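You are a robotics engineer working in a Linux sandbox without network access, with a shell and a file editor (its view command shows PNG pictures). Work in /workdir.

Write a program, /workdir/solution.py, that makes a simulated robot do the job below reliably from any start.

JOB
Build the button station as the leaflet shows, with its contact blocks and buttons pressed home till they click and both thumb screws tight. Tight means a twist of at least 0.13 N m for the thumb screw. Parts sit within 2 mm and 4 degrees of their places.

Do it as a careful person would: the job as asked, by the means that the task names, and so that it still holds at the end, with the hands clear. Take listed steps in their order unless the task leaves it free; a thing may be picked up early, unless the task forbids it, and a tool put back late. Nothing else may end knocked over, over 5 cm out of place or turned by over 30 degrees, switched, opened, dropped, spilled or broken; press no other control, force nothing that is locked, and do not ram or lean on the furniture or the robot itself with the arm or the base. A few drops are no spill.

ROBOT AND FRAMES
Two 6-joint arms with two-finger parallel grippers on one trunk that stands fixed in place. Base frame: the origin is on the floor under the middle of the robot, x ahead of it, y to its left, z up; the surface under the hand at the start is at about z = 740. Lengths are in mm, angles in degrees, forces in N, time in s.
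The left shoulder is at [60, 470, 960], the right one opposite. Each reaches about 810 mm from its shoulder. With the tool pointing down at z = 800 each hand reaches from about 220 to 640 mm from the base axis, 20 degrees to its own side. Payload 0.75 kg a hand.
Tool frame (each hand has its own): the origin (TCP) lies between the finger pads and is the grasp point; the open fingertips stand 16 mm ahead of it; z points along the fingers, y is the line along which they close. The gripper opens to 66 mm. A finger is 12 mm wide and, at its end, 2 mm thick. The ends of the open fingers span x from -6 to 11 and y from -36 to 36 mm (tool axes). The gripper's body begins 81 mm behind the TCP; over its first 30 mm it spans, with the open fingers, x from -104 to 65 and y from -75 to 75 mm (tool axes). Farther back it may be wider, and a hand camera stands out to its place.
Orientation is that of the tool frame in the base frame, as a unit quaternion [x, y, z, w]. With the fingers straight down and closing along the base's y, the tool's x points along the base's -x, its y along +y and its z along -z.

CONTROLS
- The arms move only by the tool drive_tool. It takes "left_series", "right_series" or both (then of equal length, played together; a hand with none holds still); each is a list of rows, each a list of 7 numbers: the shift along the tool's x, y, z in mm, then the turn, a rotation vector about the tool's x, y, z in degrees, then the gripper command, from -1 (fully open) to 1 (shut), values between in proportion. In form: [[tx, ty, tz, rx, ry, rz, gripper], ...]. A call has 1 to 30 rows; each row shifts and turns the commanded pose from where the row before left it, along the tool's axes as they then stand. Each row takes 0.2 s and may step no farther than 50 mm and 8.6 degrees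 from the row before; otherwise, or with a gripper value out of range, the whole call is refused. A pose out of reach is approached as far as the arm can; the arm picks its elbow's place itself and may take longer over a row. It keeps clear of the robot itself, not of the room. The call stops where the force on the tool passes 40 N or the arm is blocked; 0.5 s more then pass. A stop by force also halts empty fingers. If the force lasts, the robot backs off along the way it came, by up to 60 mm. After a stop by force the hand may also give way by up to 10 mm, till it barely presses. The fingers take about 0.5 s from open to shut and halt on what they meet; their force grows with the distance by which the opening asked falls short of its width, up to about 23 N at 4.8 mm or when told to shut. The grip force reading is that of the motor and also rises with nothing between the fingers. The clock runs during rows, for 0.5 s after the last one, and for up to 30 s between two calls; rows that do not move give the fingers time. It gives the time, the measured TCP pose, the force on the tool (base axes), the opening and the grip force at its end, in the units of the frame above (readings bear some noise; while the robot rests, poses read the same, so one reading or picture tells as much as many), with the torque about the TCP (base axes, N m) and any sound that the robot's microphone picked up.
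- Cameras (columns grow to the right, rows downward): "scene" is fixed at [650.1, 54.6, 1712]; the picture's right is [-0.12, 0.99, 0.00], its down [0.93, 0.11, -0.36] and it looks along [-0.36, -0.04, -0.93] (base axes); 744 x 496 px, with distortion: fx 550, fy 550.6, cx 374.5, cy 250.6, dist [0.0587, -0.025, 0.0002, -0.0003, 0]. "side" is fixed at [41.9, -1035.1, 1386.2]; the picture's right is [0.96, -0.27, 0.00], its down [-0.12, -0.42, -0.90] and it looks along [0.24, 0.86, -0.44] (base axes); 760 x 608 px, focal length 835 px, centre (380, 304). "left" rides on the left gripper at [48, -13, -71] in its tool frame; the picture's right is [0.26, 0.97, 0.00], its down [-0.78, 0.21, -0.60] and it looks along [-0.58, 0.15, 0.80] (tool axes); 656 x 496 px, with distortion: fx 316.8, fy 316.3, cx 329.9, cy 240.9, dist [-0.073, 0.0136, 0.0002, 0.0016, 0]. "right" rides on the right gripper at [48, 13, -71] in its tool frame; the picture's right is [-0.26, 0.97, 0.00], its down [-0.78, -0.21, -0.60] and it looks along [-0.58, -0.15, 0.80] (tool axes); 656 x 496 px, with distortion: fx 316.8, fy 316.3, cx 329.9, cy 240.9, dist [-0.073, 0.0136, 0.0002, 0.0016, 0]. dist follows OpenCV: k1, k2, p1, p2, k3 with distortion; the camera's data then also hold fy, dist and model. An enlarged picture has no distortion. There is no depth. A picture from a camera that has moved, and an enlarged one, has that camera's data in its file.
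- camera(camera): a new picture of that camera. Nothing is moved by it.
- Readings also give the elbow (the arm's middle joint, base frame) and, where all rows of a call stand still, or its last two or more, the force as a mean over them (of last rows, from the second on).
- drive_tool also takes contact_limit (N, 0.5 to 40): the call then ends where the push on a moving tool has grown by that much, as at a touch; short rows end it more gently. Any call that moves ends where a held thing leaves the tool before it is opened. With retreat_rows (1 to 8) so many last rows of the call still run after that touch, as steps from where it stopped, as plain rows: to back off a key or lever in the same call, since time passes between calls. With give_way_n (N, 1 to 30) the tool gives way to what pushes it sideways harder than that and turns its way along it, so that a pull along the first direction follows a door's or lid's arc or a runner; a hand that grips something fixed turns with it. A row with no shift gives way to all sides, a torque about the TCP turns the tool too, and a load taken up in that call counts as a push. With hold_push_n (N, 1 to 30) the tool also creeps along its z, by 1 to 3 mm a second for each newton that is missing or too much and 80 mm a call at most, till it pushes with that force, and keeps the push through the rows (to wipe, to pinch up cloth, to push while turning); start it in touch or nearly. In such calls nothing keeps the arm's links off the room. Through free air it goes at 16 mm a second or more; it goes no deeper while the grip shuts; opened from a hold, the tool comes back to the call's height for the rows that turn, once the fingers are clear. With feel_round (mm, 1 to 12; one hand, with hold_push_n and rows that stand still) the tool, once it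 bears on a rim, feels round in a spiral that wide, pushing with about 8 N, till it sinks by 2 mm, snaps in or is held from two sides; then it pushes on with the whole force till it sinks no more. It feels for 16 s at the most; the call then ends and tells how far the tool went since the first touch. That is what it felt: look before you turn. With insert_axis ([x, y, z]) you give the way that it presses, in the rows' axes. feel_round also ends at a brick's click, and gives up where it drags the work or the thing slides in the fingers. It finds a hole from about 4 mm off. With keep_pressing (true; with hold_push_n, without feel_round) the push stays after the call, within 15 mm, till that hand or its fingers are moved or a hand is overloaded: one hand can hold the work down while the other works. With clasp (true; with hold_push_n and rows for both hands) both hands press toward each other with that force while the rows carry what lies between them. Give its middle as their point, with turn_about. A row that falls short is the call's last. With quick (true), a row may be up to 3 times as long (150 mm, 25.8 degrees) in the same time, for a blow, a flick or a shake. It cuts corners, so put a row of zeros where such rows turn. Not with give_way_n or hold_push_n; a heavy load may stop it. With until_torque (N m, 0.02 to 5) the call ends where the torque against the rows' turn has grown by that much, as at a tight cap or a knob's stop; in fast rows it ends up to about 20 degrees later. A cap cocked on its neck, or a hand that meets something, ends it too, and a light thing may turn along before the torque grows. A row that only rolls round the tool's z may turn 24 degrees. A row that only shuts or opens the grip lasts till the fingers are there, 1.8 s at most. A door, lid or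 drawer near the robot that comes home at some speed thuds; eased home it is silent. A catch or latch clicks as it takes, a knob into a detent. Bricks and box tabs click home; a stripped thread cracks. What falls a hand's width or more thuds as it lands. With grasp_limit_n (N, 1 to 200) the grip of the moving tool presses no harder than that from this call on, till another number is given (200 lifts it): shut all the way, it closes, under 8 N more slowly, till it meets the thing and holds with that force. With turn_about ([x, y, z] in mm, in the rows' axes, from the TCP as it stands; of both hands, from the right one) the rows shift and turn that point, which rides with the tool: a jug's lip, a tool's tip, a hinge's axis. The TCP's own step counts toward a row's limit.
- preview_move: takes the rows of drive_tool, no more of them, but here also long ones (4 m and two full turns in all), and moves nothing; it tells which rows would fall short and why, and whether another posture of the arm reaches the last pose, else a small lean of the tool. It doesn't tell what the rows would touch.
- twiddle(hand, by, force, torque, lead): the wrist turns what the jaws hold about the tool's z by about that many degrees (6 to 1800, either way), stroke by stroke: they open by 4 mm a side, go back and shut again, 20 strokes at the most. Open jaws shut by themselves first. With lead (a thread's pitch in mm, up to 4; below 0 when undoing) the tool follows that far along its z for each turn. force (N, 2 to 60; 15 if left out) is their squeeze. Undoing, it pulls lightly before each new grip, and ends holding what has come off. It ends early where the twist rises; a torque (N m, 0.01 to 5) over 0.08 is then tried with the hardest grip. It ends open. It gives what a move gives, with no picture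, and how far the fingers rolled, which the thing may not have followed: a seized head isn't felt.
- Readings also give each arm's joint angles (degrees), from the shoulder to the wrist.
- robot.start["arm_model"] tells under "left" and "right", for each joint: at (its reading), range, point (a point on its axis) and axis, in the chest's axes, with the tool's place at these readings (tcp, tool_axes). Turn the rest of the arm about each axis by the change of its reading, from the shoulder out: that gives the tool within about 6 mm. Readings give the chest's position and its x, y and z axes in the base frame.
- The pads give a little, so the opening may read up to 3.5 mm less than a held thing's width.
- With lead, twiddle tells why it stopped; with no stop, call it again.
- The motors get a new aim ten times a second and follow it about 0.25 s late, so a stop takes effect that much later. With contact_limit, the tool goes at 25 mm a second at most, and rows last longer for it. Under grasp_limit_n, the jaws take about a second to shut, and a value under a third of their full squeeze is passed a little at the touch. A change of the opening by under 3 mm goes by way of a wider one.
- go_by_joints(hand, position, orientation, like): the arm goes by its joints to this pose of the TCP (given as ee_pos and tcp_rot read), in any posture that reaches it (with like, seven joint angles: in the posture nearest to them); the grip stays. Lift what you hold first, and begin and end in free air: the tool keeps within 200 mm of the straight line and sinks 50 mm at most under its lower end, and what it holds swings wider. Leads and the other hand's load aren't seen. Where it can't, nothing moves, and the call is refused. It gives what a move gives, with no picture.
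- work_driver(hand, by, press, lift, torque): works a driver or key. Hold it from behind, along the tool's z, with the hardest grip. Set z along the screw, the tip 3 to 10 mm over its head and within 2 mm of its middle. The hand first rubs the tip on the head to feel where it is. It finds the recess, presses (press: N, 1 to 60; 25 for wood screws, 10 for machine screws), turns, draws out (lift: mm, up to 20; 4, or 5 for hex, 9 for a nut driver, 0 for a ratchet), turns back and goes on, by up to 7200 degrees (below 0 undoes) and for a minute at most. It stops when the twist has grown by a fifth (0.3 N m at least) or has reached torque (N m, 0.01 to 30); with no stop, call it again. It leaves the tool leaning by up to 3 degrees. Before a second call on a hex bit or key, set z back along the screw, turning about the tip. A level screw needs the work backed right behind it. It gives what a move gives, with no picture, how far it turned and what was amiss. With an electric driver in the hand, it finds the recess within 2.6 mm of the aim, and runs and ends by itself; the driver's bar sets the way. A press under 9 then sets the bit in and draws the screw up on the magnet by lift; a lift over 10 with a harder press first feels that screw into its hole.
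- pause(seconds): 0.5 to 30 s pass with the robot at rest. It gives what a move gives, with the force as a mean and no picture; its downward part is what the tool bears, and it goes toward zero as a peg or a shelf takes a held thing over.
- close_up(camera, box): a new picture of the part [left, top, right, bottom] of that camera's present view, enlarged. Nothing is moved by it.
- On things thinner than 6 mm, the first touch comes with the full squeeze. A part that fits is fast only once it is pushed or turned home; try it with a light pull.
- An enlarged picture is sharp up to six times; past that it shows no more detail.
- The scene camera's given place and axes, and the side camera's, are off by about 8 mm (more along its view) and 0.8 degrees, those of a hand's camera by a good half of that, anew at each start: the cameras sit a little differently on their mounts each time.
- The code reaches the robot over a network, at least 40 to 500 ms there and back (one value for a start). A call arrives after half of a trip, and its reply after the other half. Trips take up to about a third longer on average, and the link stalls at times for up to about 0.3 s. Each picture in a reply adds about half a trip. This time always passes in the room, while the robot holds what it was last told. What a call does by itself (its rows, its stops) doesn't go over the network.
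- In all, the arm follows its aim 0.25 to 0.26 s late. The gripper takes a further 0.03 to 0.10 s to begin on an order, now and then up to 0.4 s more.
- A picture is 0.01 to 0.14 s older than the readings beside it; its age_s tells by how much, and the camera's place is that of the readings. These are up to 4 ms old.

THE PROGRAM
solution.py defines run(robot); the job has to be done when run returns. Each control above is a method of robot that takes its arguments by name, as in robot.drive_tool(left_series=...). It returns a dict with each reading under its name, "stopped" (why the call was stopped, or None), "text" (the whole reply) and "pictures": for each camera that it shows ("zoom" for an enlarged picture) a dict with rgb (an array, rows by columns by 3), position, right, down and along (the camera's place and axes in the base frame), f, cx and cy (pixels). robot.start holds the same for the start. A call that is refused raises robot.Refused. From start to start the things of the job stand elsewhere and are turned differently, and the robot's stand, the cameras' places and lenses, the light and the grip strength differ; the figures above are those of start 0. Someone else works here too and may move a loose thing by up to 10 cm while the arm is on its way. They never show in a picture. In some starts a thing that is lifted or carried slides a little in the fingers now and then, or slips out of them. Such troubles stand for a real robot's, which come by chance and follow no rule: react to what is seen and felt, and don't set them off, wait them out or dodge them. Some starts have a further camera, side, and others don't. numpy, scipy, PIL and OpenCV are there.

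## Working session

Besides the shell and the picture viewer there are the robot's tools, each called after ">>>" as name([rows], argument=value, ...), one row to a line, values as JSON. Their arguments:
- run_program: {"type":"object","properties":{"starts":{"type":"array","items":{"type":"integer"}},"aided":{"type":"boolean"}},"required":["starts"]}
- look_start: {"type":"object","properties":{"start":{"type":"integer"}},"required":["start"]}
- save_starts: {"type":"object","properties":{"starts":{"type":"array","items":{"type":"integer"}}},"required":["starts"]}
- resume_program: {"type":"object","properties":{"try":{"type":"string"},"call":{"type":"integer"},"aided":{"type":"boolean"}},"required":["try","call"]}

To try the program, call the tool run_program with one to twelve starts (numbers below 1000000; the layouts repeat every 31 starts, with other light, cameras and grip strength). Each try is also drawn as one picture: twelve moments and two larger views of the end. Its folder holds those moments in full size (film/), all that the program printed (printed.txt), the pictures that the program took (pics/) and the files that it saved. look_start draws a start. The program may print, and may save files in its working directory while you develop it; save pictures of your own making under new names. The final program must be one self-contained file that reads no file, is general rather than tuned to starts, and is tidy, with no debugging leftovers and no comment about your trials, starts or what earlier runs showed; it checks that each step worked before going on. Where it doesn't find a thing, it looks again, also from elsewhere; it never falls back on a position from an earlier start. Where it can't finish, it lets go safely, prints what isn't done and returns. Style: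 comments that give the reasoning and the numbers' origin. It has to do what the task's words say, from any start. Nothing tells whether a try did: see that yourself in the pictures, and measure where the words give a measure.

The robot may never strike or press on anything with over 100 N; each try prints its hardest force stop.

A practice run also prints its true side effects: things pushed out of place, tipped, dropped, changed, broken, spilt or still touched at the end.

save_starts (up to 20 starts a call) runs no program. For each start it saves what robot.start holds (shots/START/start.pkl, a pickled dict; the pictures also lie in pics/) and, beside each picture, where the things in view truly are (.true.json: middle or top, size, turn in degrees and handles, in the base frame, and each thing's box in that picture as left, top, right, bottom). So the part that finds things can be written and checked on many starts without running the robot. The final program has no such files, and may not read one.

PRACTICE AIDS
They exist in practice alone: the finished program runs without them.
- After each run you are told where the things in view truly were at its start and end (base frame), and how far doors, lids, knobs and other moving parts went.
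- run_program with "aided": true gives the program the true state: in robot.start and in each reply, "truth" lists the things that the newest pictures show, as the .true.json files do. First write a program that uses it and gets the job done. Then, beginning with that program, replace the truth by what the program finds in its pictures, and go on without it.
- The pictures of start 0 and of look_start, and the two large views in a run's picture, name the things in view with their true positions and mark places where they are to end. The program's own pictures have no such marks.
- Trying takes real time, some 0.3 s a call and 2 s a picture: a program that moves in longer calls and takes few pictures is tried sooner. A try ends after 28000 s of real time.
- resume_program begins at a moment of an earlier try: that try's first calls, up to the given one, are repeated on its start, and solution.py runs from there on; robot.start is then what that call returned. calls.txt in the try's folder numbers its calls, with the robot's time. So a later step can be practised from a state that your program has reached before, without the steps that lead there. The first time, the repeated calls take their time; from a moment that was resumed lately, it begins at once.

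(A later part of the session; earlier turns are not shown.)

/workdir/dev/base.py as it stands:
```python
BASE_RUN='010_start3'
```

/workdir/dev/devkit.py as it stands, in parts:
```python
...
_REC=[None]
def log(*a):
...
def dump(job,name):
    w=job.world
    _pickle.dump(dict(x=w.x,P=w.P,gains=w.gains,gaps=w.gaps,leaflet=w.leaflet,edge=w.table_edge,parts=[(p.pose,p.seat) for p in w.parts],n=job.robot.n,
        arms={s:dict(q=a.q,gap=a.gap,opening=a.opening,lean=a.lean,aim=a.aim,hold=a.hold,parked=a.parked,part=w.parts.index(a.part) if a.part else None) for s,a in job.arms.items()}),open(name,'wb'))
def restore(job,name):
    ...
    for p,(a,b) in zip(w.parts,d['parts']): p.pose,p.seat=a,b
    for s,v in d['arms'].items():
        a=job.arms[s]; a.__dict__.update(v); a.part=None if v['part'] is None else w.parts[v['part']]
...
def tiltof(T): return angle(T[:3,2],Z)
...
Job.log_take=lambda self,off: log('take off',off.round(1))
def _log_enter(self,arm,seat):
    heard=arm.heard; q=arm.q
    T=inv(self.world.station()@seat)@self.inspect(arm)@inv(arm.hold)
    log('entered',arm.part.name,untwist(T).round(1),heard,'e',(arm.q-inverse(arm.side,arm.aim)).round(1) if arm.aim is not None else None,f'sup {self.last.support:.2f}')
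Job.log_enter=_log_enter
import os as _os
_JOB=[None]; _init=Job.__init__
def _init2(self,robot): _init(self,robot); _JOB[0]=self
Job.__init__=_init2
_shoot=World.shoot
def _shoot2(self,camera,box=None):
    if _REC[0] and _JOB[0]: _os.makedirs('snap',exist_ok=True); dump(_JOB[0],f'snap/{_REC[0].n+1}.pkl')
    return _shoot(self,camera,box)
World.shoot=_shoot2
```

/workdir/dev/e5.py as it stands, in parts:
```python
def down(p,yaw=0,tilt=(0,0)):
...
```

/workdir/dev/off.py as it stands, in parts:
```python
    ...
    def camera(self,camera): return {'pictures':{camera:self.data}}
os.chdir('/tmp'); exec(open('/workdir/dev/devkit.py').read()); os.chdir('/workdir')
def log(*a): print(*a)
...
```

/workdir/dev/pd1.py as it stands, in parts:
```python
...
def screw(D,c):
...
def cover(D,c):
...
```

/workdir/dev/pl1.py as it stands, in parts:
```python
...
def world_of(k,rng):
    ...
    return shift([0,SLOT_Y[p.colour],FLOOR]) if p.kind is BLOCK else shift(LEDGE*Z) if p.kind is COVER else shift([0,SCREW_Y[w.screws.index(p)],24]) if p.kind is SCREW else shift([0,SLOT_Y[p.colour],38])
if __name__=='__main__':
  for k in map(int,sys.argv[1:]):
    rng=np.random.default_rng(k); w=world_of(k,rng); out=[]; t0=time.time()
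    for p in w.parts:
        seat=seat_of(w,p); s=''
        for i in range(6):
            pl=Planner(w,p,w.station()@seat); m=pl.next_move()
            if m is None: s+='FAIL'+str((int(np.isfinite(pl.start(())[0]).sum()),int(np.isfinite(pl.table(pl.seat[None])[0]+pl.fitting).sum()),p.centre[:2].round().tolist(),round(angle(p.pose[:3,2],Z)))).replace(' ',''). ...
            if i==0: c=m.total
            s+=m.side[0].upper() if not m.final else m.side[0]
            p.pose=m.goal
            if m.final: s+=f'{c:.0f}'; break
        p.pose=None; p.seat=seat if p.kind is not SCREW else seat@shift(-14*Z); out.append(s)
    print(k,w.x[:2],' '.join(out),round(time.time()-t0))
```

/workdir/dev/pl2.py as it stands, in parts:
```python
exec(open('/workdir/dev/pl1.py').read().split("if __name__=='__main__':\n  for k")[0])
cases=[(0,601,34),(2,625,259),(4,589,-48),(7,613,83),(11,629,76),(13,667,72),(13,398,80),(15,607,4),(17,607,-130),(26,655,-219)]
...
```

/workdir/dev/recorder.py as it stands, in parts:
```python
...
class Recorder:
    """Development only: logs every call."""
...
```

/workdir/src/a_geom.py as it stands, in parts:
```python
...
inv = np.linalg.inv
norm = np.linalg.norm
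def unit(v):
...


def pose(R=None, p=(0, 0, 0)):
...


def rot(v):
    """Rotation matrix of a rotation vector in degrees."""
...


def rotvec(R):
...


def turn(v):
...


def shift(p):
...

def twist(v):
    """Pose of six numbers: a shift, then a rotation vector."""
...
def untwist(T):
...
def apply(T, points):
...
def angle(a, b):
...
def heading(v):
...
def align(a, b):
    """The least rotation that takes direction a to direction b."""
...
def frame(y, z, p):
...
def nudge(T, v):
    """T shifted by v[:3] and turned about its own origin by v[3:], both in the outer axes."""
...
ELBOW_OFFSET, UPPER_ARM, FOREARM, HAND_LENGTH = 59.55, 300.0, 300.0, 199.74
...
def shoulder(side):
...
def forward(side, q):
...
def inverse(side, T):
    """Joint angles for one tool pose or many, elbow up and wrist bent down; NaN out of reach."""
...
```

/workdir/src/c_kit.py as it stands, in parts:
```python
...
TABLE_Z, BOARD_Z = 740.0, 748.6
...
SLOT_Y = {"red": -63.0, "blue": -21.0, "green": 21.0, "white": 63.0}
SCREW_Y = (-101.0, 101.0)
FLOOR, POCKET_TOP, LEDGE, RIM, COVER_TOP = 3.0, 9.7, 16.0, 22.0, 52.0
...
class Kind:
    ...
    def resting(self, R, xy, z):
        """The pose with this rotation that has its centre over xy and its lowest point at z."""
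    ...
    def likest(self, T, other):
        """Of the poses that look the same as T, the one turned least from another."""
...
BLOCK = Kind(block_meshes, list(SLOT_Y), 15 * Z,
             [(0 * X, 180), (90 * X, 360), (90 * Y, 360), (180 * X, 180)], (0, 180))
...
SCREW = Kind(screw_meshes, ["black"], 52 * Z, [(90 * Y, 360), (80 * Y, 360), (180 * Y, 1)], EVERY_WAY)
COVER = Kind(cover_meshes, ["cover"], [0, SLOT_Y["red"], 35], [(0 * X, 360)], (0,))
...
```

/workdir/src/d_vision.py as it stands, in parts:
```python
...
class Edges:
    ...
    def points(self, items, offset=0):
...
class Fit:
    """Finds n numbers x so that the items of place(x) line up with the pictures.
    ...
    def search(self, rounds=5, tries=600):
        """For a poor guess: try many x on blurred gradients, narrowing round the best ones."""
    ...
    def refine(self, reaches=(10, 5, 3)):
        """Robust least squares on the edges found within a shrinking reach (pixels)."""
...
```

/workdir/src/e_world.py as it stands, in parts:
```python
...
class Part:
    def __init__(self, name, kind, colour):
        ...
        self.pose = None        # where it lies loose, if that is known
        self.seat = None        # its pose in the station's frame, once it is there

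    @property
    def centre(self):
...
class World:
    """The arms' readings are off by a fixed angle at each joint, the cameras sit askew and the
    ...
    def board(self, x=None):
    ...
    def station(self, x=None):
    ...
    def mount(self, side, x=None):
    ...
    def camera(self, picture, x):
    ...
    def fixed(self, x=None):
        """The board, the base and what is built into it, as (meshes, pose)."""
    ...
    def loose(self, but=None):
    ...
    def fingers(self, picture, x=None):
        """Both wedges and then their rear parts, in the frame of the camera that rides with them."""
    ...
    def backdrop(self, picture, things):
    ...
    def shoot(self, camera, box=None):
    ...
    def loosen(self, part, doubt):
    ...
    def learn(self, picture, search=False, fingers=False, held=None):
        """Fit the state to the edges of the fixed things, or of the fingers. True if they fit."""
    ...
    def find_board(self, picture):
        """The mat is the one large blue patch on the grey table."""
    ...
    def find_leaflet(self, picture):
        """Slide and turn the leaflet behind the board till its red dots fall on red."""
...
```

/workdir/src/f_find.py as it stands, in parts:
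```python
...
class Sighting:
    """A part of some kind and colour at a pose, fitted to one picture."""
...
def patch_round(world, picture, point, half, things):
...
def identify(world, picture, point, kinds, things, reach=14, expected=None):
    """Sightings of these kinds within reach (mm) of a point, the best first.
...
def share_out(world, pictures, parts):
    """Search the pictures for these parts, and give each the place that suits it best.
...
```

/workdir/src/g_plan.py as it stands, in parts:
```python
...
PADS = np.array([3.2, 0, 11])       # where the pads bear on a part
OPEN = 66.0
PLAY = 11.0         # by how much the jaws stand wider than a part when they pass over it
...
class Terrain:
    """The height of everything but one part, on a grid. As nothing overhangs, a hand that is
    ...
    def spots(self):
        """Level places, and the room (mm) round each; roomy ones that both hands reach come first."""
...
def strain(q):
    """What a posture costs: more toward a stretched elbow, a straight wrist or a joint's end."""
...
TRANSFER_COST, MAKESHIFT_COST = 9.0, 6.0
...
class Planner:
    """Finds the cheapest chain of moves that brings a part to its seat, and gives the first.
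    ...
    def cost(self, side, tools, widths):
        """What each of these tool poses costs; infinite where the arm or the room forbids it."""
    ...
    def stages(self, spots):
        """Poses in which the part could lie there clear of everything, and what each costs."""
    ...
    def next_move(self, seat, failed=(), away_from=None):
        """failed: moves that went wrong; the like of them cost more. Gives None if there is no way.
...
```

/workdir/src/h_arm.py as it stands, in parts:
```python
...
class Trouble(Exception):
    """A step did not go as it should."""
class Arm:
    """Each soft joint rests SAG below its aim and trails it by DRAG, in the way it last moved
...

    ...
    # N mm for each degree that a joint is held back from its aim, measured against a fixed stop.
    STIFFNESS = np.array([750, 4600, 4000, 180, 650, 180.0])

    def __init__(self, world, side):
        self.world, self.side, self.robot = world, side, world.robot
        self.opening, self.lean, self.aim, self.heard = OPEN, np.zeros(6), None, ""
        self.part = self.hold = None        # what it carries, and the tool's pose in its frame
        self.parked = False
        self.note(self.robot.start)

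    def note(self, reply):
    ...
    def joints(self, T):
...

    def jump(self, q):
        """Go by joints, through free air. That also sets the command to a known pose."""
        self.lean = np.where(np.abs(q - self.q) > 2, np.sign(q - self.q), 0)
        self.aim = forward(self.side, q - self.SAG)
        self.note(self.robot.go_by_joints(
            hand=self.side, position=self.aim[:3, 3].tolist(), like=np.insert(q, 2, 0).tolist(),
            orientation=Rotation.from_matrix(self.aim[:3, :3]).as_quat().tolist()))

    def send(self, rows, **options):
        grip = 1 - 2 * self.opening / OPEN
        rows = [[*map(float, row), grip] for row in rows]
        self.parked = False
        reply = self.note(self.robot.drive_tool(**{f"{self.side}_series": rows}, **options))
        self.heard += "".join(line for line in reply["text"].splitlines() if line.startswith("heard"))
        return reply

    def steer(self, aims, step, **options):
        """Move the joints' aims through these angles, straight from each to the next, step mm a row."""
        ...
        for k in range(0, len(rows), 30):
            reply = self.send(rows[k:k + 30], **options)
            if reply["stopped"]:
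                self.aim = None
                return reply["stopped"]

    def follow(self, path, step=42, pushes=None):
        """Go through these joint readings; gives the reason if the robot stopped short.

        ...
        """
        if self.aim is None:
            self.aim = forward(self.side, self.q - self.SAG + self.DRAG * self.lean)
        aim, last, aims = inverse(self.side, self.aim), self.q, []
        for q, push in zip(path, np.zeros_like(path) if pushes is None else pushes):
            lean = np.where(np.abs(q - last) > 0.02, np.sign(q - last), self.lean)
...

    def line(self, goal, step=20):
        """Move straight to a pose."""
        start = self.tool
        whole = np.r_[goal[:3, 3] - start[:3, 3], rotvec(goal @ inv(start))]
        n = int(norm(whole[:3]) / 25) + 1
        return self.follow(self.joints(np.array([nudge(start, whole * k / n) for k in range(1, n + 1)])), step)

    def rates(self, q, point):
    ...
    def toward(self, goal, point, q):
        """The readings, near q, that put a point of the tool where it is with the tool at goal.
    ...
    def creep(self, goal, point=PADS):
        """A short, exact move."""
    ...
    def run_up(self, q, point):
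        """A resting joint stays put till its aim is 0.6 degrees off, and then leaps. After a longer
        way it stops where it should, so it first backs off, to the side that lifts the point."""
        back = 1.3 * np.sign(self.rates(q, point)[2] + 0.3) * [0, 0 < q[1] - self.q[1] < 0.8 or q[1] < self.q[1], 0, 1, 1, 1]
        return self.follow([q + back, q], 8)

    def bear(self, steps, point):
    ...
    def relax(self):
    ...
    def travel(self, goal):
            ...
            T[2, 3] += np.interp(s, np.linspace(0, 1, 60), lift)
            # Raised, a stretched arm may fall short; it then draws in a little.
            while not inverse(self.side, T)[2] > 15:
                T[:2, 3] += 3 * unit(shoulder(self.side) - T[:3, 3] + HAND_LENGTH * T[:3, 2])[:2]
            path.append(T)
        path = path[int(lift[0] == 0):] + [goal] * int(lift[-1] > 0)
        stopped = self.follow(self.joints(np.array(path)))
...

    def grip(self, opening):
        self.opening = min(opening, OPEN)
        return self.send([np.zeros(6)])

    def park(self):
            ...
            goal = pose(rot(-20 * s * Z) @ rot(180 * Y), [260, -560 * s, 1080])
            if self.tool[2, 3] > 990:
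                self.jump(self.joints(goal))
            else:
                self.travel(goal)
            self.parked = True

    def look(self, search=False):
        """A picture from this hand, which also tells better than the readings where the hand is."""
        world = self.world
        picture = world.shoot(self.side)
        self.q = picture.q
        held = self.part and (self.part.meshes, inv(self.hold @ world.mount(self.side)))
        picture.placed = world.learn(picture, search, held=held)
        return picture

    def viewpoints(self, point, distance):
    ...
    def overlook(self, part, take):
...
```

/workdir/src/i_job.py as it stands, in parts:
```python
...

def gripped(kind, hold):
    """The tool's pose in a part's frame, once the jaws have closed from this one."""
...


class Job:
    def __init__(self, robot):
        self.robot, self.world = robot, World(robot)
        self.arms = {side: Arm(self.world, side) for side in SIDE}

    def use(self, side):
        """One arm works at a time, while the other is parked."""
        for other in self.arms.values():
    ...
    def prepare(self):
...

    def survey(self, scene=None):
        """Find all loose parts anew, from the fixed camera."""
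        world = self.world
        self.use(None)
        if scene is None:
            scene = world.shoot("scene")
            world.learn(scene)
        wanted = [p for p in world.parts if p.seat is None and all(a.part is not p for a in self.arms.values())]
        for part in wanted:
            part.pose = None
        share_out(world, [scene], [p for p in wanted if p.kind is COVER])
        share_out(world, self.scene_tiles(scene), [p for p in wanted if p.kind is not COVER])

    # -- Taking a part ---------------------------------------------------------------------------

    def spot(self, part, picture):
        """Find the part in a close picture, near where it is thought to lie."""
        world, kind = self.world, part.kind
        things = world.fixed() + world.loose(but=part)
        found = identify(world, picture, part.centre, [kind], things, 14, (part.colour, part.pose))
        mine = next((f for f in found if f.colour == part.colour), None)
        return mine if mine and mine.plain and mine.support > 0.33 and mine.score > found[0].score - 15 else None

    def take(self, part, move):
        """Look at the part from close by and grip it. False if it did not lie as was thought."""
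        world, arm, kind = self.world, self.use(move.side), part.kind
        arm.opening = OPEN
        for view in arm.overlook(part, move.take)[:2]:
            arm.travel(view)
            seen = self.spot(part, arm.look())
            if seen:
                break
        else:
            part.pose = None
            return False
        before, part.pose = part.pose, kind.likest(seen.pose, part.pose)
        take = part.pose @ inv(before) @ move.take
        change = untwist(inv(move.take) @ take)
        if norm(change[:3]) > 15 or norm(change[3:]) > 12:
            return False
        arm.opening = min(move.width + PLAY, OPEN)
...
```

```bash
cd /workdir; export OMP_NUM_THREADS=1; python - <<'EOF'
p='src/h_arm.py'; s=open(p).read()
def rep(a,b):
    global s
    assert s.count(a)==1,(s.count(a),a)
    s=s.replace(a,b)
rep('''        self.part = self.hold = None        # what it carries, and the tool's pose in its frame
''','''        # What it carries, the tool's pose in that part's frame, and the opening as it was taken.
        self.part, self.hold, self.held_gap = None, None, 0.0
''')
rep('''        self.lean = np.where(np.abs(q - self.q) > 2, np.sign(q - self.q), 0)
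        self.aim = forward(self.side, q - self.SAG)
        self.note(self.robot.go_by_joints(
            hand=self.side, position=self.aim[:3, 3].tolist(), like=np.insert(q, 2, 0).tolist(),
            orientation=Rotation.from_matrix(self.aim[:3, :3]).as_quat().tolist()))
''','''        lean, aim = np.where(np.abs(q - self.q) > 2, np.sign(q - self.q), 0), forward(self.side, q - self.SAG)
        try:
            reply = self.note(self.robot.go_by_joints(
                hand=self.side, position=aim[:3, 3].tolist(), like=np.insert(q, 2, 0).tolist(),
                orientation=Rotation.from_matrix(aim[:3, :3]).as_quat().tolist()))
        except self.robot.Refused:
            return False
        self.lean, self.aim = lean, None if reply["stopped"] else aim
        return not reply["stopped"]
''')
rep('''    def send(self, rows, **options):
        grip = 1 - 2 * self.opening / OPEN
        rows = [[*map(float, row), grip] for row in rows]
        self.parked = False
        reply = self.note(self.robot.drive_tool(**{f"{self.side}_series": rows}, **options))
        self.heard += "".join(line for line in reply["text"].splitlines() if line.startswith("heard"))
        return reply

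    def steer(self, aims, step, **options):''','''    def send(self, rows):
        """Drive the tool; gives the reason if the robot stopped short."""
        grip = 1 - 2 * self.opening / OPEN
        rows = [[*map(float, row), grip] for row in rows]
        self.parked = False
        try:
            reply = self.note(self.robot.drive_tool(**{f"{self.side}_series": rows}))
        except self.robot.Refused as refusal:
            self.aim = None
            raise Trouble(f"a move of the {self.side} arm was refused: {refusal}") from None
        self.heard += "".join(line for line in reply["text"].splitlines() if line.startswith("heard"))
        if reply["stopped"]:
            self.aim = None
        if self.part and self.gap < min(self.held_gap / 2, 3):
            lost, self.part = self.part, None
            raise Trouble(f"the {lost.name} has left the jaws")
        return reply["stopped"]

    def steer(self, aims, step):''')
rep('''            reply = self.send(rows[k:k + 30], **options)
            if reply["stopped"]:
                self.aim = None
                return reply["stopped"]
''','''            stopped = self.send(rows[k:k + 30])
            if stopped:
                return stopped
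''')
rep('''        if self.aim is None:
            self.aim = forward(self.side, self.q - self.SAG + self.DRAG * self.lean)
        aim, last, aims = inverse(self.side, self.aim), self.q, []
''','''        aim, last, aims = self.aimed(), self.q, []
''')
rep('''    def jump(self, q):''','''    def aimed(self):
        """The joints' aims. After a stop they can only be guessed from where the joints rest."""
        if self.aim is None:
            self.aim = forward(self.side, self.q - self.SAG + self.DRAG * self.lean)
        return inverse(self.side, self.aim)

    def within_reach(self, T):
        """Raised, a stretched arm may fall short; it then draws in a little."""
        for _ in range(100):
            if inverse(self.side, T)[2] > 15:
                break
            T = shift(3 * unit((shoulder(self.side) - apply(T, -HAND_LENGTH * Z)) * [1, 1, 0])) @ T
        return T

    def jump(self, q):''')
rep('''    def line(self, goal, step=20):
        """Move straight to a pose."""
        start = self.tool
        whole = np.r_[goal[:3, 3] - start[:3, 3], rotvec(goal @ inv(start))]
        n = int(norm(whole[:3]) / 25) + 1
        return self.follow(self.joints(np.array([nudge(start, whole * k / n) for k in range(1, n + 1)])), step)
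''','''    def rise(self, height):
        """Move straight up."""
        path = [self.within_reach(shift(z * Z) @ self.tool) for z in np.linspace(0, height, 4)[1:]]
        return self.follow(self.joints(np.array(path)), 16)

    def roll(self, by):
        """Turn the last joint alone; gives the twist (N m) that it then has beyond its friction."""
        self.aimed()
        n = int(abs(by) / 24) + 1
        self.aim = self.aim @ turn(by * Z)
        if self.send([[0, 0, 0, 0, 0, by / n]] * n):
            raise Trouble(f"the {self.side} hand was stopped as it turned")
        self.lean[5] = np.sign(by) * SIDE[self.side]
        return (self.lean[5] * (self.aimed() - self.q)[5] - self.ROLL_FRICTION) * self.STIFFNESS[5] / 1000
''')
rep('''    STIFFNESS = np.array([750, 4600, 4000, 180, 650, 180.0])
''','''    STIFFNESS = np.array([750, 4600, 4000, 180, 650, 180.0])
    ROLL_FRICTION = 0.7     # degrees by which the last joint may trail with nothing to turn
''')
rep('''        back = 1.3 * np.sign(self.rates(q, point)[2] + 0.3) * [0, 0 < q[1] - self.q[1] < 0.8 or q[1] < self.q[1], 0, 1, 1, 1]
''','''        shoulder_too = 0 != q[1] - self.q[1] < 0.8
        back = 1.3 * np.sign(self.rates(q, point)[2] + 0.3) * [0, shoulder_too, 0, 1, 1, 1]
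''')
rep('''            # Raised, a stretched arm may fall short; it then draws in a little.
            while not inverse(self.side, T)[2] > 15:
                T[:2, 3] += 3 * unit(shoulder(self.side) - T[:3, 3] + HAND_LENGTH * T[:3, 2])[:2]
            path.append(T)
''','''            path.append(self.within_reach(T))
''')
rep('''        return self.send([np.zeros(6)])
''','''        self.send([np.zeros(6)])
''')
rep('''            if self.tool[2, 3] > 990:
                self.jump(self.joints(goal))
            else:
                self.travel(goal)
''','''            if self.tool[2, 3] < 990 or not self.jump(self.joints(goal)):
                self.travel(goal)
''')
rep('''    def look(self, search=False):
        """A picture from this hand, which also tells better than the readings where the hand is."""
        world = self.world
        picture = world.shoot(self.side)
        self.q = picture.q
        held = self.part and (self.part.meshes, inv(self.hold @ world.mount(self.side)))
        picture.placed = world.learn(picture, search, held=held)
        return picture
''','''    def look(self):
        """A picture from this hand, which also tells better than the readings where the hand is."""
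        world = self.world
        picture = world.shoot(self.side)
        self.q = picture.q
        held = self.part and (self.part.meshes, inv(self.hold @ world.mount(self.side)))
        picture.placed = world.learn(picture, held=held)
        if not picture.placed:
            # Either the board hardly shows, or it has been pushed.
            doubt = world.P.copy()
            world.loosen(World.BOARD, [4, 4, 0.7])
            picture.placed = world.learn(picture, search=True, held=held)
            world.P = world.P if picture.placed else doubt
        picture.tool = picture.pose @ inv(world.mount(self.side))
        return picture
''')
open(p,'w').write(s)

p='src/e_world.py'; s=open(p).read()
rep('''        self.seat = None        # its pose in the station's frame, once it is there
''','''        self.checked = False    # whether that pose comes from a close look
        self.seat = None        # its pose in the station's frame, once it is there
        self.done = False
''')
open(p,'w').write(s)

p='src/i_job.py'; s=open(p).read()
head=s[:s.index("def gripped")]
mid=s[s.index("class Job:"):s.index("    def survey(")]
tail='''    def survey(self, scene=None):
        """Find all loose parts anew, from the fixed camera."""
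        world = self.world
        self.use(None)
        if scene is None:
            scene = world.shoot("scene")
            if not world.learn(scene):
                world.find_board(scene)
            world.find_leaflet(scene)
        wanted = [p for p in world.parts if p.seat is None]
        for part in wanted:
            part.pose, part.checked = None, False
        share_out(world, [scene], [p for p in wanted if p.kind is COVER])
        share_out(world, self.scene_tiles(scene), [p for p in wanted if p.kind is not COVER])

    def sweep(self, parts):
        """Look for parts that the fixed camera does not show, with the hands' cameras."""
        world = self.world
        for side, x, y in ((side, x, y) for y in (70, 270) for side in SIDE for x in (-100, 110)):
            missing = [p for p in parts if p.pose is None]
            if not missing:
                break
            arm = self.use(side)
            arm.opening = OPEN
            poses = arm.viewpoints(apply(world.board(), [x, -y * SIDE[side], BOARD_Z]), 240)
            if len(poses):
                arm.travel(poses[norm(arm.joints(poses) - arm.q, axis=1).argmin()])
                share_out(world, [arm.look()], missing)

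    # -- Taking a part ---------------------------------------------------------------------------

    def examine(self, part, move):
        """Look at the part from close by, with the hand that is to take it."""
        world, arm, kind = self.world, self.use(move.side), part.kind
        arm.opening = OPEN
        things, point = world.fixed() + world.loose(but=part), part.centre
        for view in arm.overlook(part, move.take)[:2]:
            arm.travel(view)
            picture = arm.look()
            found = identify(world, picture, point, [kind], things, 14, (part.colour, part.pose))
            found = [f for f in found if f.plain and f.support > 0.33]
            mine = [f for f in found if f.colour == part.colour and f.score > found[0].score - 15]
            self.log_found(part, found)
            if mine:
                part.pose, part.checked = kind.likest(mine[0].pose, part.pose), True
                return
            # Seen from afar, two colours may have been mixed up.
            for other in world.parts if found else []:
                if (other.kind, other.colour, other.seat is None) == (kind, found[0].colour, True):
                    part.pose, other.pose, other.checked = other.pose, found[0].pose, True
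                    return
            # It may have rolled or been moved, and show elsewhere in the picture.
            before, part.pose = part.pose, None
            share_out(world, [picture], [part])
            if part.pose is not None and norm(part.centre - point) > 10:
                return
            part.pose = before
        part.pose = None
        raise Trouble(f"the {part.name} is not where it was")

    def take(self, part, move):
        arm = self.use(move.side)
        arm.opening, part.checked = min(move.width + PLAY, OPEN), False
        arm.travel(shift(42 * Z) @ move.take)
        if any(arm.creep(shift(height * Z) @ move.take) for height in (26, 10, 0)):
            raise Trouble(f"the hand met something on its way to the {part.name}")
        tool = arm.tool
        self.log_take(untwist(inv(move.take) @ tool))
        arm.grip(0)
        # The pads give, so the opening reads a little less than the width.
        if not max(move.width - 4, 1.2) < arm.gap < move.width + 3:
            raise Trouble(f"the jaws did not close on the {part.name} as they should")
        # The closing jaws have centred the part and turned it square to them.
        hold = inv(part.kind.likest(part.pose, move.take @ inv(move.grasp))) @ tool
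        line, pads = move.grasp[:3, 1], apply(hold, PADS)
        pads -= line * ((pads - apply(move.grasp, PADS)) @ line)
        arm.hold = pose(align(hold[:3, 1], line) @ hold[:3, :3], pads) @ shift(-PADS)
        arm.part, arm.held_gap, part.pose = part, arm.gap, None

    def inspect(self, arm):
        """A picture that tells both where the hand is and how the part sits in it."""
        world, part = self.world, arm.part
        picture = arm.look()
        pads, held = inv(world.mount(arm.side)) @ shift(PADS), shift(-PADS) @ inv(arm.hold)
        behind = world.backdrop(picture, world.fixed() + world.loose())

        def fitted(doubt):
            return Fit([picture], lambda x: [[(part.meshes, pads @ twist(x * doubt) @ held)] + behind],
                       6, spacing=5, tolerance=22)

        # Most likely it sits as it did. But it may have slid or pivoted, or have been caught askew.
        fit = fitted([0.5, 0.3, 0.5, 0.4, 0.7, 0.7]).refine((6, 4, 3))
        for doubt, enough in (([3.5, 0.3, 3.5, 0.7, 8, 1.5], 1), ([5, 1, 5, 7, 18, 9], 0.5)):
            if fit.support < enough:
                other = fitted(doubt).search().refine((10, 6, 4, 3))
                fit = other if other.support > 1.2 * fit.support else fit
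        self.last = fit
        picture.shows_part = fit.support > 0.25
        if picture.shows_part:
            arm.hold = inv(world.mount(arm.side) @ fit.place(fit.x)[0][0][1])
        return picture

    def held_at(self, arm):
        """The held part's pose in the station's frame, by a picture."""
        picture = self.inspect(arm)
        if not picture.shows_part:
            raise Trouble(f"the {arm.part.name} does not show between the fingers")
        return inv(self.world.station()) @ picture.tool @ inv(arm.hold)

    def measure(self, arm, part, seat):
        """The pose in the station's frame of a part that has been let go about there."""
        world = self.world
        part.pose, part.seat = world.station() @ seat, None
        picture = arm.look()
        part.pose = world.station() @ seat
        patch = patch_round(world, picture, part.centre, part.kind.radius + 6, world.fixed() + world.loose(but=part))
        found = Sighting(patch, part.kind, part.colour, part.pose).refine(2, 1.9)
        self.last = found.fit
        self.log_measure(part, seat, found)
        if found.support < 0.3:
            part.pose = None
            raise Trouble(f"the {part.name} is not where it was put")
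        part.pose = found.pose
        return inv(world.station()) @ found.pose, picture

    # -- Putting a part down or in ---------------------------------------------------------------

    def line_up(self, arm, sight, tolerance, slack=(6, 4.5)):
        """Correct the hand by pictures. sight() gives the tool's pose, the pose that it should have
        and the point of it that matters most. slack: by how much it may stay too high and too low.

        Gives the turn and shift from where the tool is to where the joints' readings put it.
        """
        for tries in range(10):
            tool, wanted, point = sight()
            error = arm.tool @ inv(tool)
            change = arm.toward(error @ wanted, point, arm.q) - arm.q
            rates = arm.rates(arm.q, point)[:3]
            # The shoulder cannot make small steps, and a little more or less height is harmless.
            change[1] *= not -slack[0] < rates[2, 1] * change[1] < slack[1]
            miss = norm(rates @ change)
            self.log_aim(apply(wanted, point) - apply(tool, point), np.r_[miss, change])
            if miss < tolerance + 0.12 * tries:
                return error
            # The wrist stops within about 0.7 mm by chance, so half of a small miss is not to be chased.
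            if arm.run_up(arm.q + change * (0.6 if miss < 2 else 1), point):
                break
        raise Trouble(f"the {arm.side} hand could not be lined up")

    def aim(self, arm, goal, point, tolerance):
        """Line the held part up with the pose goal(); `point` of it matters most."""
        part, planned = arm.part, arm.hold @ shift(PADS)

        def sight():
            picture = self.inspect(arm)
            if not (picture.placed and picture.shows_part):
                raise Trouble(f"the picture does not show both the {part.name} and its place")
            slid = untwist(inv(planned) @ arm.hold @ shift(PADS))
            if norm(slid[:3]) > 5 or norm(slid[3:]) > 10:
                raise Trouble(f"the {part.name} has slid in the jaws")
            wanted = part.kind.likest(goal(), picture.tool @ inv(arm.hold))
            return picture.tool, wanted @ arm.hold, apply(inv(arm.hold), point)

        return self.line_up(arm, sight, tolerance)

    def release(self, arm):
        """Open a little and rise straight up."""
        arm.relax()
        arm.part = None
        arm.grip(arm.gap + PLAY + 1)
        if arm.rise(45):
            raise Trouble(f"the {arm.side} hand did not come clear")
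        # The board is light and gives a little whenever something on it is pushed.
        self.world.loosen(World.BOARD, [1, 1, 0.2])
        self.world.loosen(World.BASE, [0.3, 0.3, 0.15])

    def set_down(self, arm, goal):
        part, planned = arm.part, arm.hold
        arm.travel(shift(25 * Z) @ goal @ planned)
        tool = self.inspect(arm).tool
        error = arm.tool @ inv(tool)
        # The hand keeps to the pose that was found free, however the part has turned in it.
        lying = goal @ planned @ inv(arm.hold)
        drop = apply(lying, part.kind.points)[:, 2].min() - apply(goal, part.kind.points)[:, 2].min()
        tool = error @ shift(-min(drop, 3) * Z) @ goal @ planned
        arm.bear([(shift(8 * Z) @ tool, 0 * Z), (tool, -2 * Z)], PADS)
        part.pose = shift(-drop * Z) @ lying
        self.release(arm)

    def enter(self, arm, seat):
        """Put the held part into its place in the station.

        The fits are within tenths of a millimetre, finer than the arm can aim; and as it gives
        way sideways at 0.1 N/mm, it cannot slide a part round in search of a hole either. So the
        part is tipped till one corner dips in anywhere, pushed to that corner's walls and righted.
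        """
        world, part = self.world, arm.part
        corner, tilt, back, depth, press = ENTRY[part.kind]
        # Tipped toward the shoulder, the hand has less far to reach.
        signs = np.sign(apply(inv(world.station() @ seat), shoulder(arm.side)))[:2]
        corner, tilt, back = (np.r_[signs * v, 0] for v in (corner, tilt, back))

        def at(height, held_back, tipped):
            return (world.station() @ seat @ shift(corner - held_back * back + height * Z)
                    @ turn(tipped * np.cross(Z, tilt)) @ shift(-corner))

        # It is lined up just above the base's rim, or the cover.
        hover = max(depth, RIM - seat[2, 3]) + 7
        arm.travel(at(hover + 14, 1, 1) @ arm.hold)
        error = self.aim(arm, lambda: at(hover, 1, 1), corner, 0.9)
        push = (world.station() @ seat)[:3, :3] @ np.sign(back)
        steps = [(at(depth - 1.6, 1, 1), -3 * Z), (at(depth - 2.5, 0, 1), 2 * push - 3 * Z),
                 (at(depth - 3, 0, 1), 2.5 * push - 3 * Z), (at(depth - 4.5, 0, 0), 1.5 * push - 5 * Z),
                 (at(0, 0, 0), -6 * Z), (at(0, 0, 0), -press * Z)]
        arm.bear([(error @ T @ arm.hold, force) for T, force in steps], apply(inv(arm.hold), corner))
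        clicked = "snap" in arm.heard
        self.log_enter(arm, seat)
        if not clicked and (inv(seat) @ self.held_at(arm))[2, 3] > 0.7 * depth:
            raise Trouble(f"the {part.name} has missed its place")
        self.release(arm)
        for _ in range(3):
            if clicked:
                break
            off = apply(inv(seat) @ self.measure(arm, part, seat)[0], part.kind.points) - part.kind.points
            if part.kind is COVER:
                clicked = off[:, 2].max() < 3
            if part.kind is COVER or off[:, 2].max() > depth - 1:
                break
            clicked = self.press_home(arm, part, seat)
        if not clicked:
            raise Trouble(f"the {part.name} has not gone home")
        part.pose, part.seat, part.done = None, seat, True

    def press_home(self, arm, part, seat):
        """Press on the part's top with shut fingers. True if it clicks, or is all the way down."""
        tip = np.array([PADS[0], 0, 16])
        top = apply(self.world.station() @ seat, part.kind.points[:, 2].max() * Z)
        tool = pose(align(arm.tool[:3, 2], -Z) @ arm.tool[:3, :3], top) @ shift(-tip)
        tool = tool if strain(arm.joints(tool)) < 3 else pose(arm.tool[:3, :3], top) @ shift(-tip)
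        arm.grip(0)
        arm.creep(shift(12 * Z) @ tool, tip)
        arm.run_up(arm.toward(shift(6 * Z) @ tool, tip, arm.q), tip)
        arm.bear([(tool, -4 * Z), (tool, -22 * Z)], tip)
        clicked = "snap" in arm.heard
        arm.relax()
        arm.rise(30)
        arm.grip(OPEN)
        return clicked or (inv(seat) @ self.measure(arm, part, seat)[0])[2, 3] < 0.8

    def stand(self, arm, seat):
        """Put the held screw through the cover and let it drop into its insert."""
        world, part = self.world, arm.part

        def at(height):
            return world.station() @ shift((height - seat[2, 3]) * Z) @ seat

        # The last bit is by the shoulder alone, as the wrist would leap; so the tip waits on that arc.
        arm.travel(at(COVER_TOP + 22) @ arm.hold)
        arc = arm.rates(arm.q, apply(inv(arm.hold), 0 * Z))[:3, 1]
        error = self.aim(arm, lambda: shift(arc * 8 / arc[2]) @ at(COVER_TOP), 0 * Z, 0.5)
        tip = apply(inv(arm.hold), 0 * Z)
        above = apply(inv(error @ at(COVER_TOP)) @ arm.tool, tip)[2]
        q = arm.q - (above + 3) / arc[2] * np.eye(6)[1]
        arm.follow([q, arm.toward(error @ at(COVER_TOP - 8) @ arm.hold, tip, q)], 5)
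        reached = self.held_at(arm)
        self.log_stand(reached)
        if reached[2, 3] > COVER_TOP - 3.5 or norm(reached[:2, 3] - seat[:2, 3]) > 3:
            raise Trouble(f"the {part.name} has missed its hole")
        arm.creep(error @ at(seat[2, 3]) @ arm.hold, apply(inv(arm.hold), 0 * Z))
        part.seat = shift([0, seat[1, 3], STANDING])
        self.release(arm)

    def tighten(self, screw):
        """Turn a standing screw home in strokes of the last joint, with the hand upright over it."""
        world, y = self.world, screw.seat[1, 3]
        head = apply(world.station(), [0, y, 0])
        arm = self.use(min(SIDE, key=lambda side: norm(shoulder(side) - head)))
        tip, wide = 16 * Z, 19.5 + PLAY + 1

        def over(point, R):
            """The fingertips reach 2 mm short of the head's underside; a stretched arm leans."""
            T = pose(align(R[:, 2], -Z) @ R, [*point[:2], BOARD_Z + screw.seat[2, 3] + 48])
            lean = unit(np.cross(Z, shoulder(arm.side) - point))
            return next((S for S in (nudge(T, np.r_[0, 0, 0, a * lean]) @ shift(-tip) for a in range(8))
                         if arm.joints(S)[2] > 25), T)

        def sight():
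            seen, picture = self.measure(arm, screw, screw.seat)
            if seen[2, 3] > STANDING + 4:
                raise Trouble(f"the {screw.name} does not stand in its insert")
            centre, screw.pose, screw.seat = screw.centre, None, shift([0, y, seen[2, 3]])
            return picture.tool, over(centre, picture.tool[:3, :3]), 12 * Z

        def shut():
            arm.grip(0)
            if not 16 < arm.gap < 22:
                raise Trouble(f"the jaws did not close on the head of the {screw.name}")

        def proof():
            """The highest twist before the pads slip; 18 degrees take them just past that."""
            shut()
            highest = max(arm.roll(3) for _ in range(6))
            arm.grip(wide)
            arm.roll(-18)
            self.log_twist(highest)
            return highest

        # The last joint starts in the middle of its range.
        q = arm.joints(over(head, rot(180 * Y))) * [1, 1, 1, 1, 1, 0]
        arm.opening = 45
        arm.travel(shift(30 * Z) @ over(head, forward(arm.side, q + arm.offsets)[:3, :3]))
        tool = sight()[1]
        if arm.creep(shift(12 * Z) @ tool) or arm.creep(tool):
            raise Trouble(f"the hand met something on its way to the {screw.name}")
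        for _ in range(14):
            self.line_up(arm, sight, 1.0, (2.5, 3.5))
            arm.opening = wide
            arm.roll(-STROKE / 2)
            shut()
            # Jaws that turn on round a tight head roll off it, so only the first turns are quick.
            turned = np.clip((screw.seat[2, 3] - SEATED - 0.8) / PITCH * 360, 20, STROKE)
            felt = arm.roll(turned)
            while turned < STROKE and felt < 0.09 and arm.gap > 17:
                felt, turned = arm.roll(20), turned + 20
            arm.grip(wide)
            arm.roll(STROKE / 2 - turned)
            self.log_twist(felt, turned)
            if felt >= 0.09 and screw.seat[2, 3] < SEATED + 1.8 and proof() > TIGHT and proof() > TIGHT:
                screw.seat, screw.done = shift([0, y, SEATED]), True
                return self.release(arm)
        raise Trouble(f"the {screw.name} does not come tight")

    # -- The whole -------------------------------------------------------------------------------

    def seat(self, part):
        """Where a part is to be let go, in the station's frame."""
        if part.kind is COVER:
            return shift(LEDGE * Z)
        if part.kind is not SCREW:
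            return shift([0, SLOT_Y[part.colour], FLOOR if part.kind is BLOCK else COVER_TOP - 14])
        taken = [s.seat[1, 3] for s in self.world.screws if s.seat is not None]
        where = self.holder.tool if part.pose is None else part.pose
        near = (inv(self.world.station()) @ where)[1, 3]
        return shift([0, min((y for y in SCREW_Y if y not in taken), key=lambda y: abs(y - near)), 20])

    @property
    def holder(self):
        return next((arm for arm in self.arms.values() if arm.part), None)

    def choose(self, parts):
        """The part that is easiest to take; or another that is in its way and is worth moving."""
        def effort(part):
            planner = Planner(self.world, part)
            return (planner.start(self.failed[part])[0] + planner.costs).min()

        efforts = {part: effort(part) - part.checked * 3 for part in parts}
        part = min(efforts, key=efforts.get)
        if efforts[part] > 2 * TRANSFER_COST:
            for other in self.world.parts:
                if other not in parts and other.pose is not None and norm(other.centre - part.centre) < 250:
                    kept, other.pose = other.pose, None
                    eased, other.pose = effort(part), kept
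                    efforts[other] = eased + effort(other) + TRANSFER_COST
        self.wanted = part.centre
        return min(efforts, key=efforts.get)

    def advance(self, parts):
        """Do the one thing that comes next, whatever has happened so far."""
        world, arm = self.world, self.holder
        standing = [p for p in parts if p.seat is not None]
        if standing and not arm:
            return self.tighten(standing[0])
        if not arm and any(p.pose is None for p in parts):
            self.survey()
            self.sweep(parts)
            parts = [p for p in parts if p.pose is not None]
            if not parts:
                raise Trouble("a part is nowhere to be seen")
        part = arm.part if arm else self.choose(parts)
        seat = self.seat(part)
        # A hold that has failed again and again is given up, and the part taken anew.
        aside = self.wanted if part not in parts else 0 * Z if arm and self.misses > 3 else None
        move = Planner(world, part, arm).next_move(world.station() @ seat, self.failed[part], aside)
        self.log_move(part, move)
        if move is None and arm:
            return self.let_go(arm)
        if move is None:
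            part.pose = None
            raise Trouble(f"no way was found to take the {part.name}")
        if not arm:
            if not part.checked:
                return self.examine(part, move)
            self.failed[part].append(move)
            self.take(part, move)
            arm, self.misses = self.holder, 0
        self.misses += 1
        if move.final:
            seat = part.kind.likest(seat, inv(world.station()) @ move.goal)
            (self.stand if part.kind is SCREW else self.enter)(arm, seat)
        else:
            self.set_down(arm, move.goal)
        self.failed[part] = []

    def let_go(self, arm):
        """Lay the held part, as it hangs, on the nearest level place that has room for it."""
        part = arm.part
        hanging = arm.tool @ inv(arm.hold)
        goals = [part.kind.resting(hanging[:3, :3], spot[:2], spot[2]) for spot, _ in Terrain(self.world).spots()]
        costs = Planner(self.world, part).cost(arm.side, shift(6 * Z) @ np.array(goals) @ arm.hold,
                                               np.full(len(goals), arm.gap))
        if np.isfinite(costs.min()):
            return self.set_down(arm, goals[costs.argmin()])
        self.release(arm)

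    def recover(self):
        """Get each hand clear of whatever it was at, and its command in step with its joints."""
        for arm in self.arms.values():
            for step in (arm.relax, lambda: arm.grip(0 if arm.part else max(arm.gap + PLAY, 30)),
                         lambda: arm.rise(np.clip(BOARD_Z + 130 - arm.tool[2, 3], 5, 50)),
                         lambda: arm.jump(arm.q)):
                if not arm.parked:
                    with suppress(Trouble):
                        step()

    def build(self):
        """The leaflet's steps in their order; within a step the parts go in as they come."""
        world = self.world
        self.prepare()
        for parts in (world.blocks, [world.cover], world.screws, world.buttons):
            troubles = 0
            for _ in range(30 * len(parts)):
                try:
                    self.advance([p for p in parts if not p.done])
                except Trouble as trouble:
                    self.log_trouble(trouble)
                    troubles += 1
                    self.recover()
                if all(p.done for p in parts) or troubles > 10 + 3 * len(parts):
                    break
            if not all(p.done for p in parts):
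                raise Trouble("too much went wrong")

    def finish(self):
        if self.holder:
            with suppress(Trouble):
                self.let_go(self.holder)
        for arm in self.arms.values():
            with suppress(Trouble):
                arm.park()


def run(robot):
    job = Job(robot)
    try:
        job.build()
    except Trouble as trouble:
        print(f"Given up: {trouble}.")
        job.recover()
    job.finish()
    left = [part.name for part in job.world.parts if not part.done]
    print(f"Not done: {', '.join(left)}." if left else "The button station is built.")
'''
head=head.rstrip()+'''
# A screw's tip stands this high when the thread takes, and this high when its collar is down.
STANDING, SEATED, PITCH = 14.0, 10.1, 0.8
STROKE = 320.0      # degrees; the last joint has 350
TIGHT = 0.16        # N m: the 0.13 that is asked for, and a margin for the reading


'''
mid=mid.replace('''        self.arms = {side: Arm(self.world, side) for side in SIDE}
''','''        self.arms = {side: Arm(self.world, side) for side in SIDE}
        self.failed = {part: [] for part in self.world.parts}       # moves that went wrong
        self.misses, self.wanted = 0, None
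''')
open(p,'w').write(head+mid+tail)
p='src/a_geom.py'; s=open(p).read()
s="from contextlib import suppress\n\n"+s
open(p,'w').write(s)

p='dev/devkit.py'; s=open(p).read()
rep("parts=[(p.pose,p.seat) for p in w.parts]","parts=[(p.pose,p.seat) for p in w.parts],flags=[(p.checked,p.done) for p in w.parts]")
rep("hold=a.hold,parked","hold=a.hold,held_gap=a.held_gap,parked")
rep("    for s,v in d['arms']","    for p,(a,b) in zip(w.parts,d.get('flags',[])): p.checked,p.done=a,b\n    for s,v in d['arms']")
old=s[s.index("def _log_enter"):s.index("Job.log_enter=")]
rep(old,'''def _log_enter(self,arm,seat):
    log('entered',arm.part.name,arm.heard,'e',(arm.q-inverse(arm.side,arm.aim)).round(1) if arm.aim is not None else None,'z',round((inv(self.world.station()@seat)@arm.tool@inv(arm.hold))[2,3],1))
Job.log_found=lambda self,part,found: log('found',part.name,[(f.colour,round(f.score),round(f.support,2),round(tiltof(f.pose))) for f in found[:3]],(found[0].centre-part.centre).round(1) if found else None)
Job.log_measure=lambda self,part,seat,f: log('measure',part.name,untwist(inv(self.world.station()@seat)@f.pose).round(1),f'sup {f.support:.2f}','z',round((inv(self.world.station())@f.pose)[2,3],1))
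Job.log_stand=lambda self,T: log('stand',T[:3,3].round(1),round(tiltof(T),1),f'sup {self.last.support:.2f}')
Job.log_twist=lambda self,*a: log('twist',*np.round(a,2))
Job.log_move=lambda self,part,m: log('MOVE',part.name,'checked'*part.checked,'held'*(part.pose is None),*([m.side,'final' if m.final else 'stage',round(m.total,1),'w',round(m.width,1),'tilt',round(angle(m.take[:3,2],-Z)),round(angle((m.goal@m.grasp)[:3,2],-Z)),'at',m.take[:3,3].round(),'' if m.final else (m.goal[:2,3].round().tolist(),round(tiltof(m.goal)))] if m else [None]),f'cpu {_t.process_time():.0f}')
Job.log_trouble=lambda self,t: log('TROUBLE',t)
_survey=Job.survey
def _survey2(self,scene=None):
    _survey(self,scene); log('SURVEY',[(p.name.replace(' contact','').replace(' thumb',''),None if p.pose is None else (p.centre.round().astype(int).tolist(),round(tiltof(p.pose)))) for p in self.world.parts if p.seat is None])
    if scene is not None: dump(self,'world.pkl')
Job.survey=_survey2
''')
open(p,'w').write(s)
open('dev/full.py','w').write('''
_run=run
def run(robot):
    _REC[0]=Recorder(robot); _run(_REC[0]); log('END cpu',round(_t.process_time()))
''')
open('dev/res.py','w').write('''
_run=run
Job.prepare=lambda self: restore(self,'/workdir/runs/%s/world.pkl'%BASE_RUN)
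def run(robot):
    _REC[0]=Recorder(robot); _run(_REC[0]); log('END cpu',round(_t.process_time()))
''')
EOF
cat > dev/pl1.py.new <<'EOF'
EOF
rm dev/pl1.py.new
python - <<'EOF'
p='/workdir/dev/pl1.py'; s=open(p).read()
s=s[:s.index("if __name__=='__main__':\n  for k")]+'''if __name__=='__main__':
  class Fake:
    start={f'{s}_{k}':v for s in SIDE for k,v in (('joint angles',[0.]*7),('finger_gap',66))}
  for k in map(int,sys.argv[1:]):
    job=Job(Fake()); w=world_of(k,None); w.robot=Fake(); job.world=w; job.failed={p:[] for p in w.parts}; job.arms={s:Arm(w,s) for s in SIDE}; out=[]; t0=time.time()
    for parts in (w.blocks,[w.cover],w.screws,w.buttons):
        for i in range(20):
            todo=[p for p in parts if not p.done]
            if not todo: break
            p=job.choose(todo); seat=job.seat(p)
            m=Planner(w,p).next_move(w.station()@seat,(),None if p in todo else job.wanted)
            if m is None: out.append('FAIL '+p.name); p.done=True; p.pose=None; continue
            s=m.side[0].upper() if not m.final else m.side[0]
            if p not in todo: s='['+p.name+']'+s
            if not job.arms[m.side].overlook(p,m.take): s+='(noview)'
            p.pose=m.goal
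            if m.total>30 or m.final: s+=f'{m.total:.0f}'
            if m.final: p.pose=None; p.done=True; p.seat=seat if p.kind is not SCREW else seat@shift(-10*Z)
            out.append(s)
        out.append('|')
    print(k,' '.join(out),round(time.time()-t0),flush=True)
'''
open(p,'w').write(s)
EOF
(python dev/pl1.py $(seq 0 2 30) > /tmp/a.txt 2>&1 &) ; python dev/pl1.py $(seq 1 2 30) > /tmp/b.txt 2>&1; sleep 20; cat /tmp/a.txt /tmp/b.txt | sort -n
```

```text
0 L r0 l2 l0 l0 | r3 | R r4 L35 l3 | r0 r0 r0 r0 | 23
1 r0 l3 l1 l0 | r15 | R r4 l12 | r0 R R r1 r5 R l0 | 24
2 l2 l0 l0 L L l0 | l13 | R r7 L l4 | r2 R l0 R l0 r6 | 40
3 L r0 r0 l0 L r0 | r6 | r7 L l3 | r0 r0 r0 r1 | 36
4 L r0 L r0 l2 [cover]R R r0 | r0 | l3 r5 | r0 r0 r0 r0 | 28
5 l0 l0 L L l1 L30 L r0 | L l1 | l7 L l3 | r0 R r12 r1 r5 | 57
6 l1 L L l0 R R r0 l2 | l7 | l3 r15 | r0 r0 r5 l2 | 45
7 l1 l0 L r0 l5 | l5 | r4 L35 l3 | r0 r0 r1 R r6 | 22
8 l4 l1 l0 l0 | l7 | r7 l12 | r0 r1 r5 r0 | 9
9 L r0 L r2 L r2 L r2 | r1 | r3 l5 | r0 r0 r0 R L r2 | 42
10 l0 l0 l0 l3 | l1 | l13 l12 | r2 r10 l2 l0 | 13
11 L r0 l2 L r0 [cover]R L39 L r0 | r0 | L r3 l3 | r0 r0 r8 r0 | 56
12 l4 l1 l0 L L l0 | r5 | r8 R r3 | r5 R R R r6 r0 r2 | 41
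13 l0 l2 L L l0 [cover]L [cover]L [cover]L [cover]L [cover]L [cover]L [cover]L [cover]L [cover]L [cover]L [cover]L [cover]L [cover]L [cover]L [cover]L | l2 | l9 R r3 | r2 r6 l0 R l0 | 61
14 l4 l0 l0 l1 | L l1 | r4 l3 | r0 r1 R R r5 r1 | 13
15 l0 l0 l0 l0 | l0 | l3 L r5 | r0 r10 R l0 L36 R r1 | 22
16 L r0 l1 l0 l5 | r6 | r3 l3 | r0 r1 r0 R R l0 | 21
17 l4 l1 l0 L L l0 | l7 | r4 R(noview) r3 | r0 r1 r5 R R r1 | 34
18 L r0 r4 L r0 L r0 | r0 | L r4 l3 | r0 r0 r0 r1 | 27
19 l0 l0 l0 l0 | l3 | r8 l5 | r2 R r0 r9 l3 | 10
20 L r0 l1 l1 L l3 | L l4 | l3 r7 | r0 R R l0 R l0 r1 | 32
21 l0 l0 l0 l0 | l3 | l3 R r4 | r2 r9 r0 R l5 | 13
22 l0 l0 l0 L l0 | l3 | l7 L l4 | r0 R r2 r9 l5 | 22
23 l0 l2 l4 L l0 | l2 | l3 R r3 | r2 l1 R l2 R l2 | 26
24 L r2 L r2 R34 L r2 L31 r0 | r1 | r5 r7 | r0 r0 r0 r0 | 60
25 L r0 L r0 l2 L R r0 | r1 | l3 R r5 | r0 r0 r0 R L l0 | 49
26 r0 L r0 L r0 L r0 | r0 | r12 R l3 | r0 R L r0 r0 R31 L r0 | 47
27 l0 l0 l2 L l0 | l1 | l9 R r3 | r2 R R l2 l0 l11 | 27
28 l4 l0 l0 l2 | l7 | r4 l3 | r1 l0 r0 R r1 | 8
29 l4 l0 l1 l2 | l11 | R r3 r6 | r0 r1 R R l0 l0 | 19
30 l0 l0 l3 l2 | l0 | l5 R r3 | r2 l0 R l2 L l2 | 16
```

```bash
cd /workdir; export OMP_NUM_THREADS=1; cat > /tmp/r2.py <<'EOF'
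exec(open('/workdir/dev/pl1.py').read().split("if __name__=='__main__':\n  class")[0])
w=world_of(13,None); p=min(w.parts,key=lambda p:norm(p.centre[:2]-[667,72]))
for o in w.blocks:
    if o is not p: o.pose=None
pl=Planner(w,w.cover); sp=pl.terrain.spots(); print(len(sp))
st,d=pl.stages(sp); print(len(st),sorted({tuple(s[:2,3].round().tolist()) for s in st}))
T=pl.terrain; im=cv2.applyColorMap(np.clip((T.bare-735)*4,0,255).astype(np.uint8),cv2.COLORMAP_JET)
for s,r in sp: cv2.circle(im,(int(s[0]/2),int((s[1]+800)/2)),2,(255,255,255))
for i in range(2):
    m=Planner(w,w.cover).next_move(w.station()@shift(LEDGE*Z),(),p.centre); print(m.side,m.total,w.cover.pose[:3,3],m.goal[:3,3],heading(m.goal[:3,0])); 
    for q in apply(w.cover.pose,COVER.points): im[int((q[1]+800)/2),int(q[0]/2)]=255
    w.cover.pose=m.goal
for q in apply(w.cover.pose,COVER.points): im[int((q[1]+800)/2),int(q[0]/2)]=0
cv2.imwrite('/workdir/view/a.png',cv2.resize(im[130:700,100:400].transpose(1,0,2),None,fx=2,fy=2,interpolation=0))
EOF
python /tmp/r2.py
```

```text
64
106 [(356.0, -386.0), (398.0, -386.0), (440.0, -344.0), (440.0, -302.0), (482.0, -344.0), (482.0, -302.0), (490.0, -108.0), (500.0, 246.0), (500.0, 288.0), (500.0, 330.0), (524.0, -302.0), (526.0, 42.0), (526.0, 84.0), (526.0, 126.0), (528.0, -126.0), (530.0, -84.0), (534.0, 0.0), (534.0, 210.0), (536.0, -42.0), (536.0, 168.0), (540.0, 262.0), (566.0, -302.0), (568.0, 42.0), (568.0, 84.0), (568.0, 126.0), (576.0, 0.0)]
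left 19.803348301897604 [557.  58. 748.] [526.  84. 748.] 0.0
left 18.89074063206728 [526.  84. 748.] [526.  84. 748.] 0.0
```

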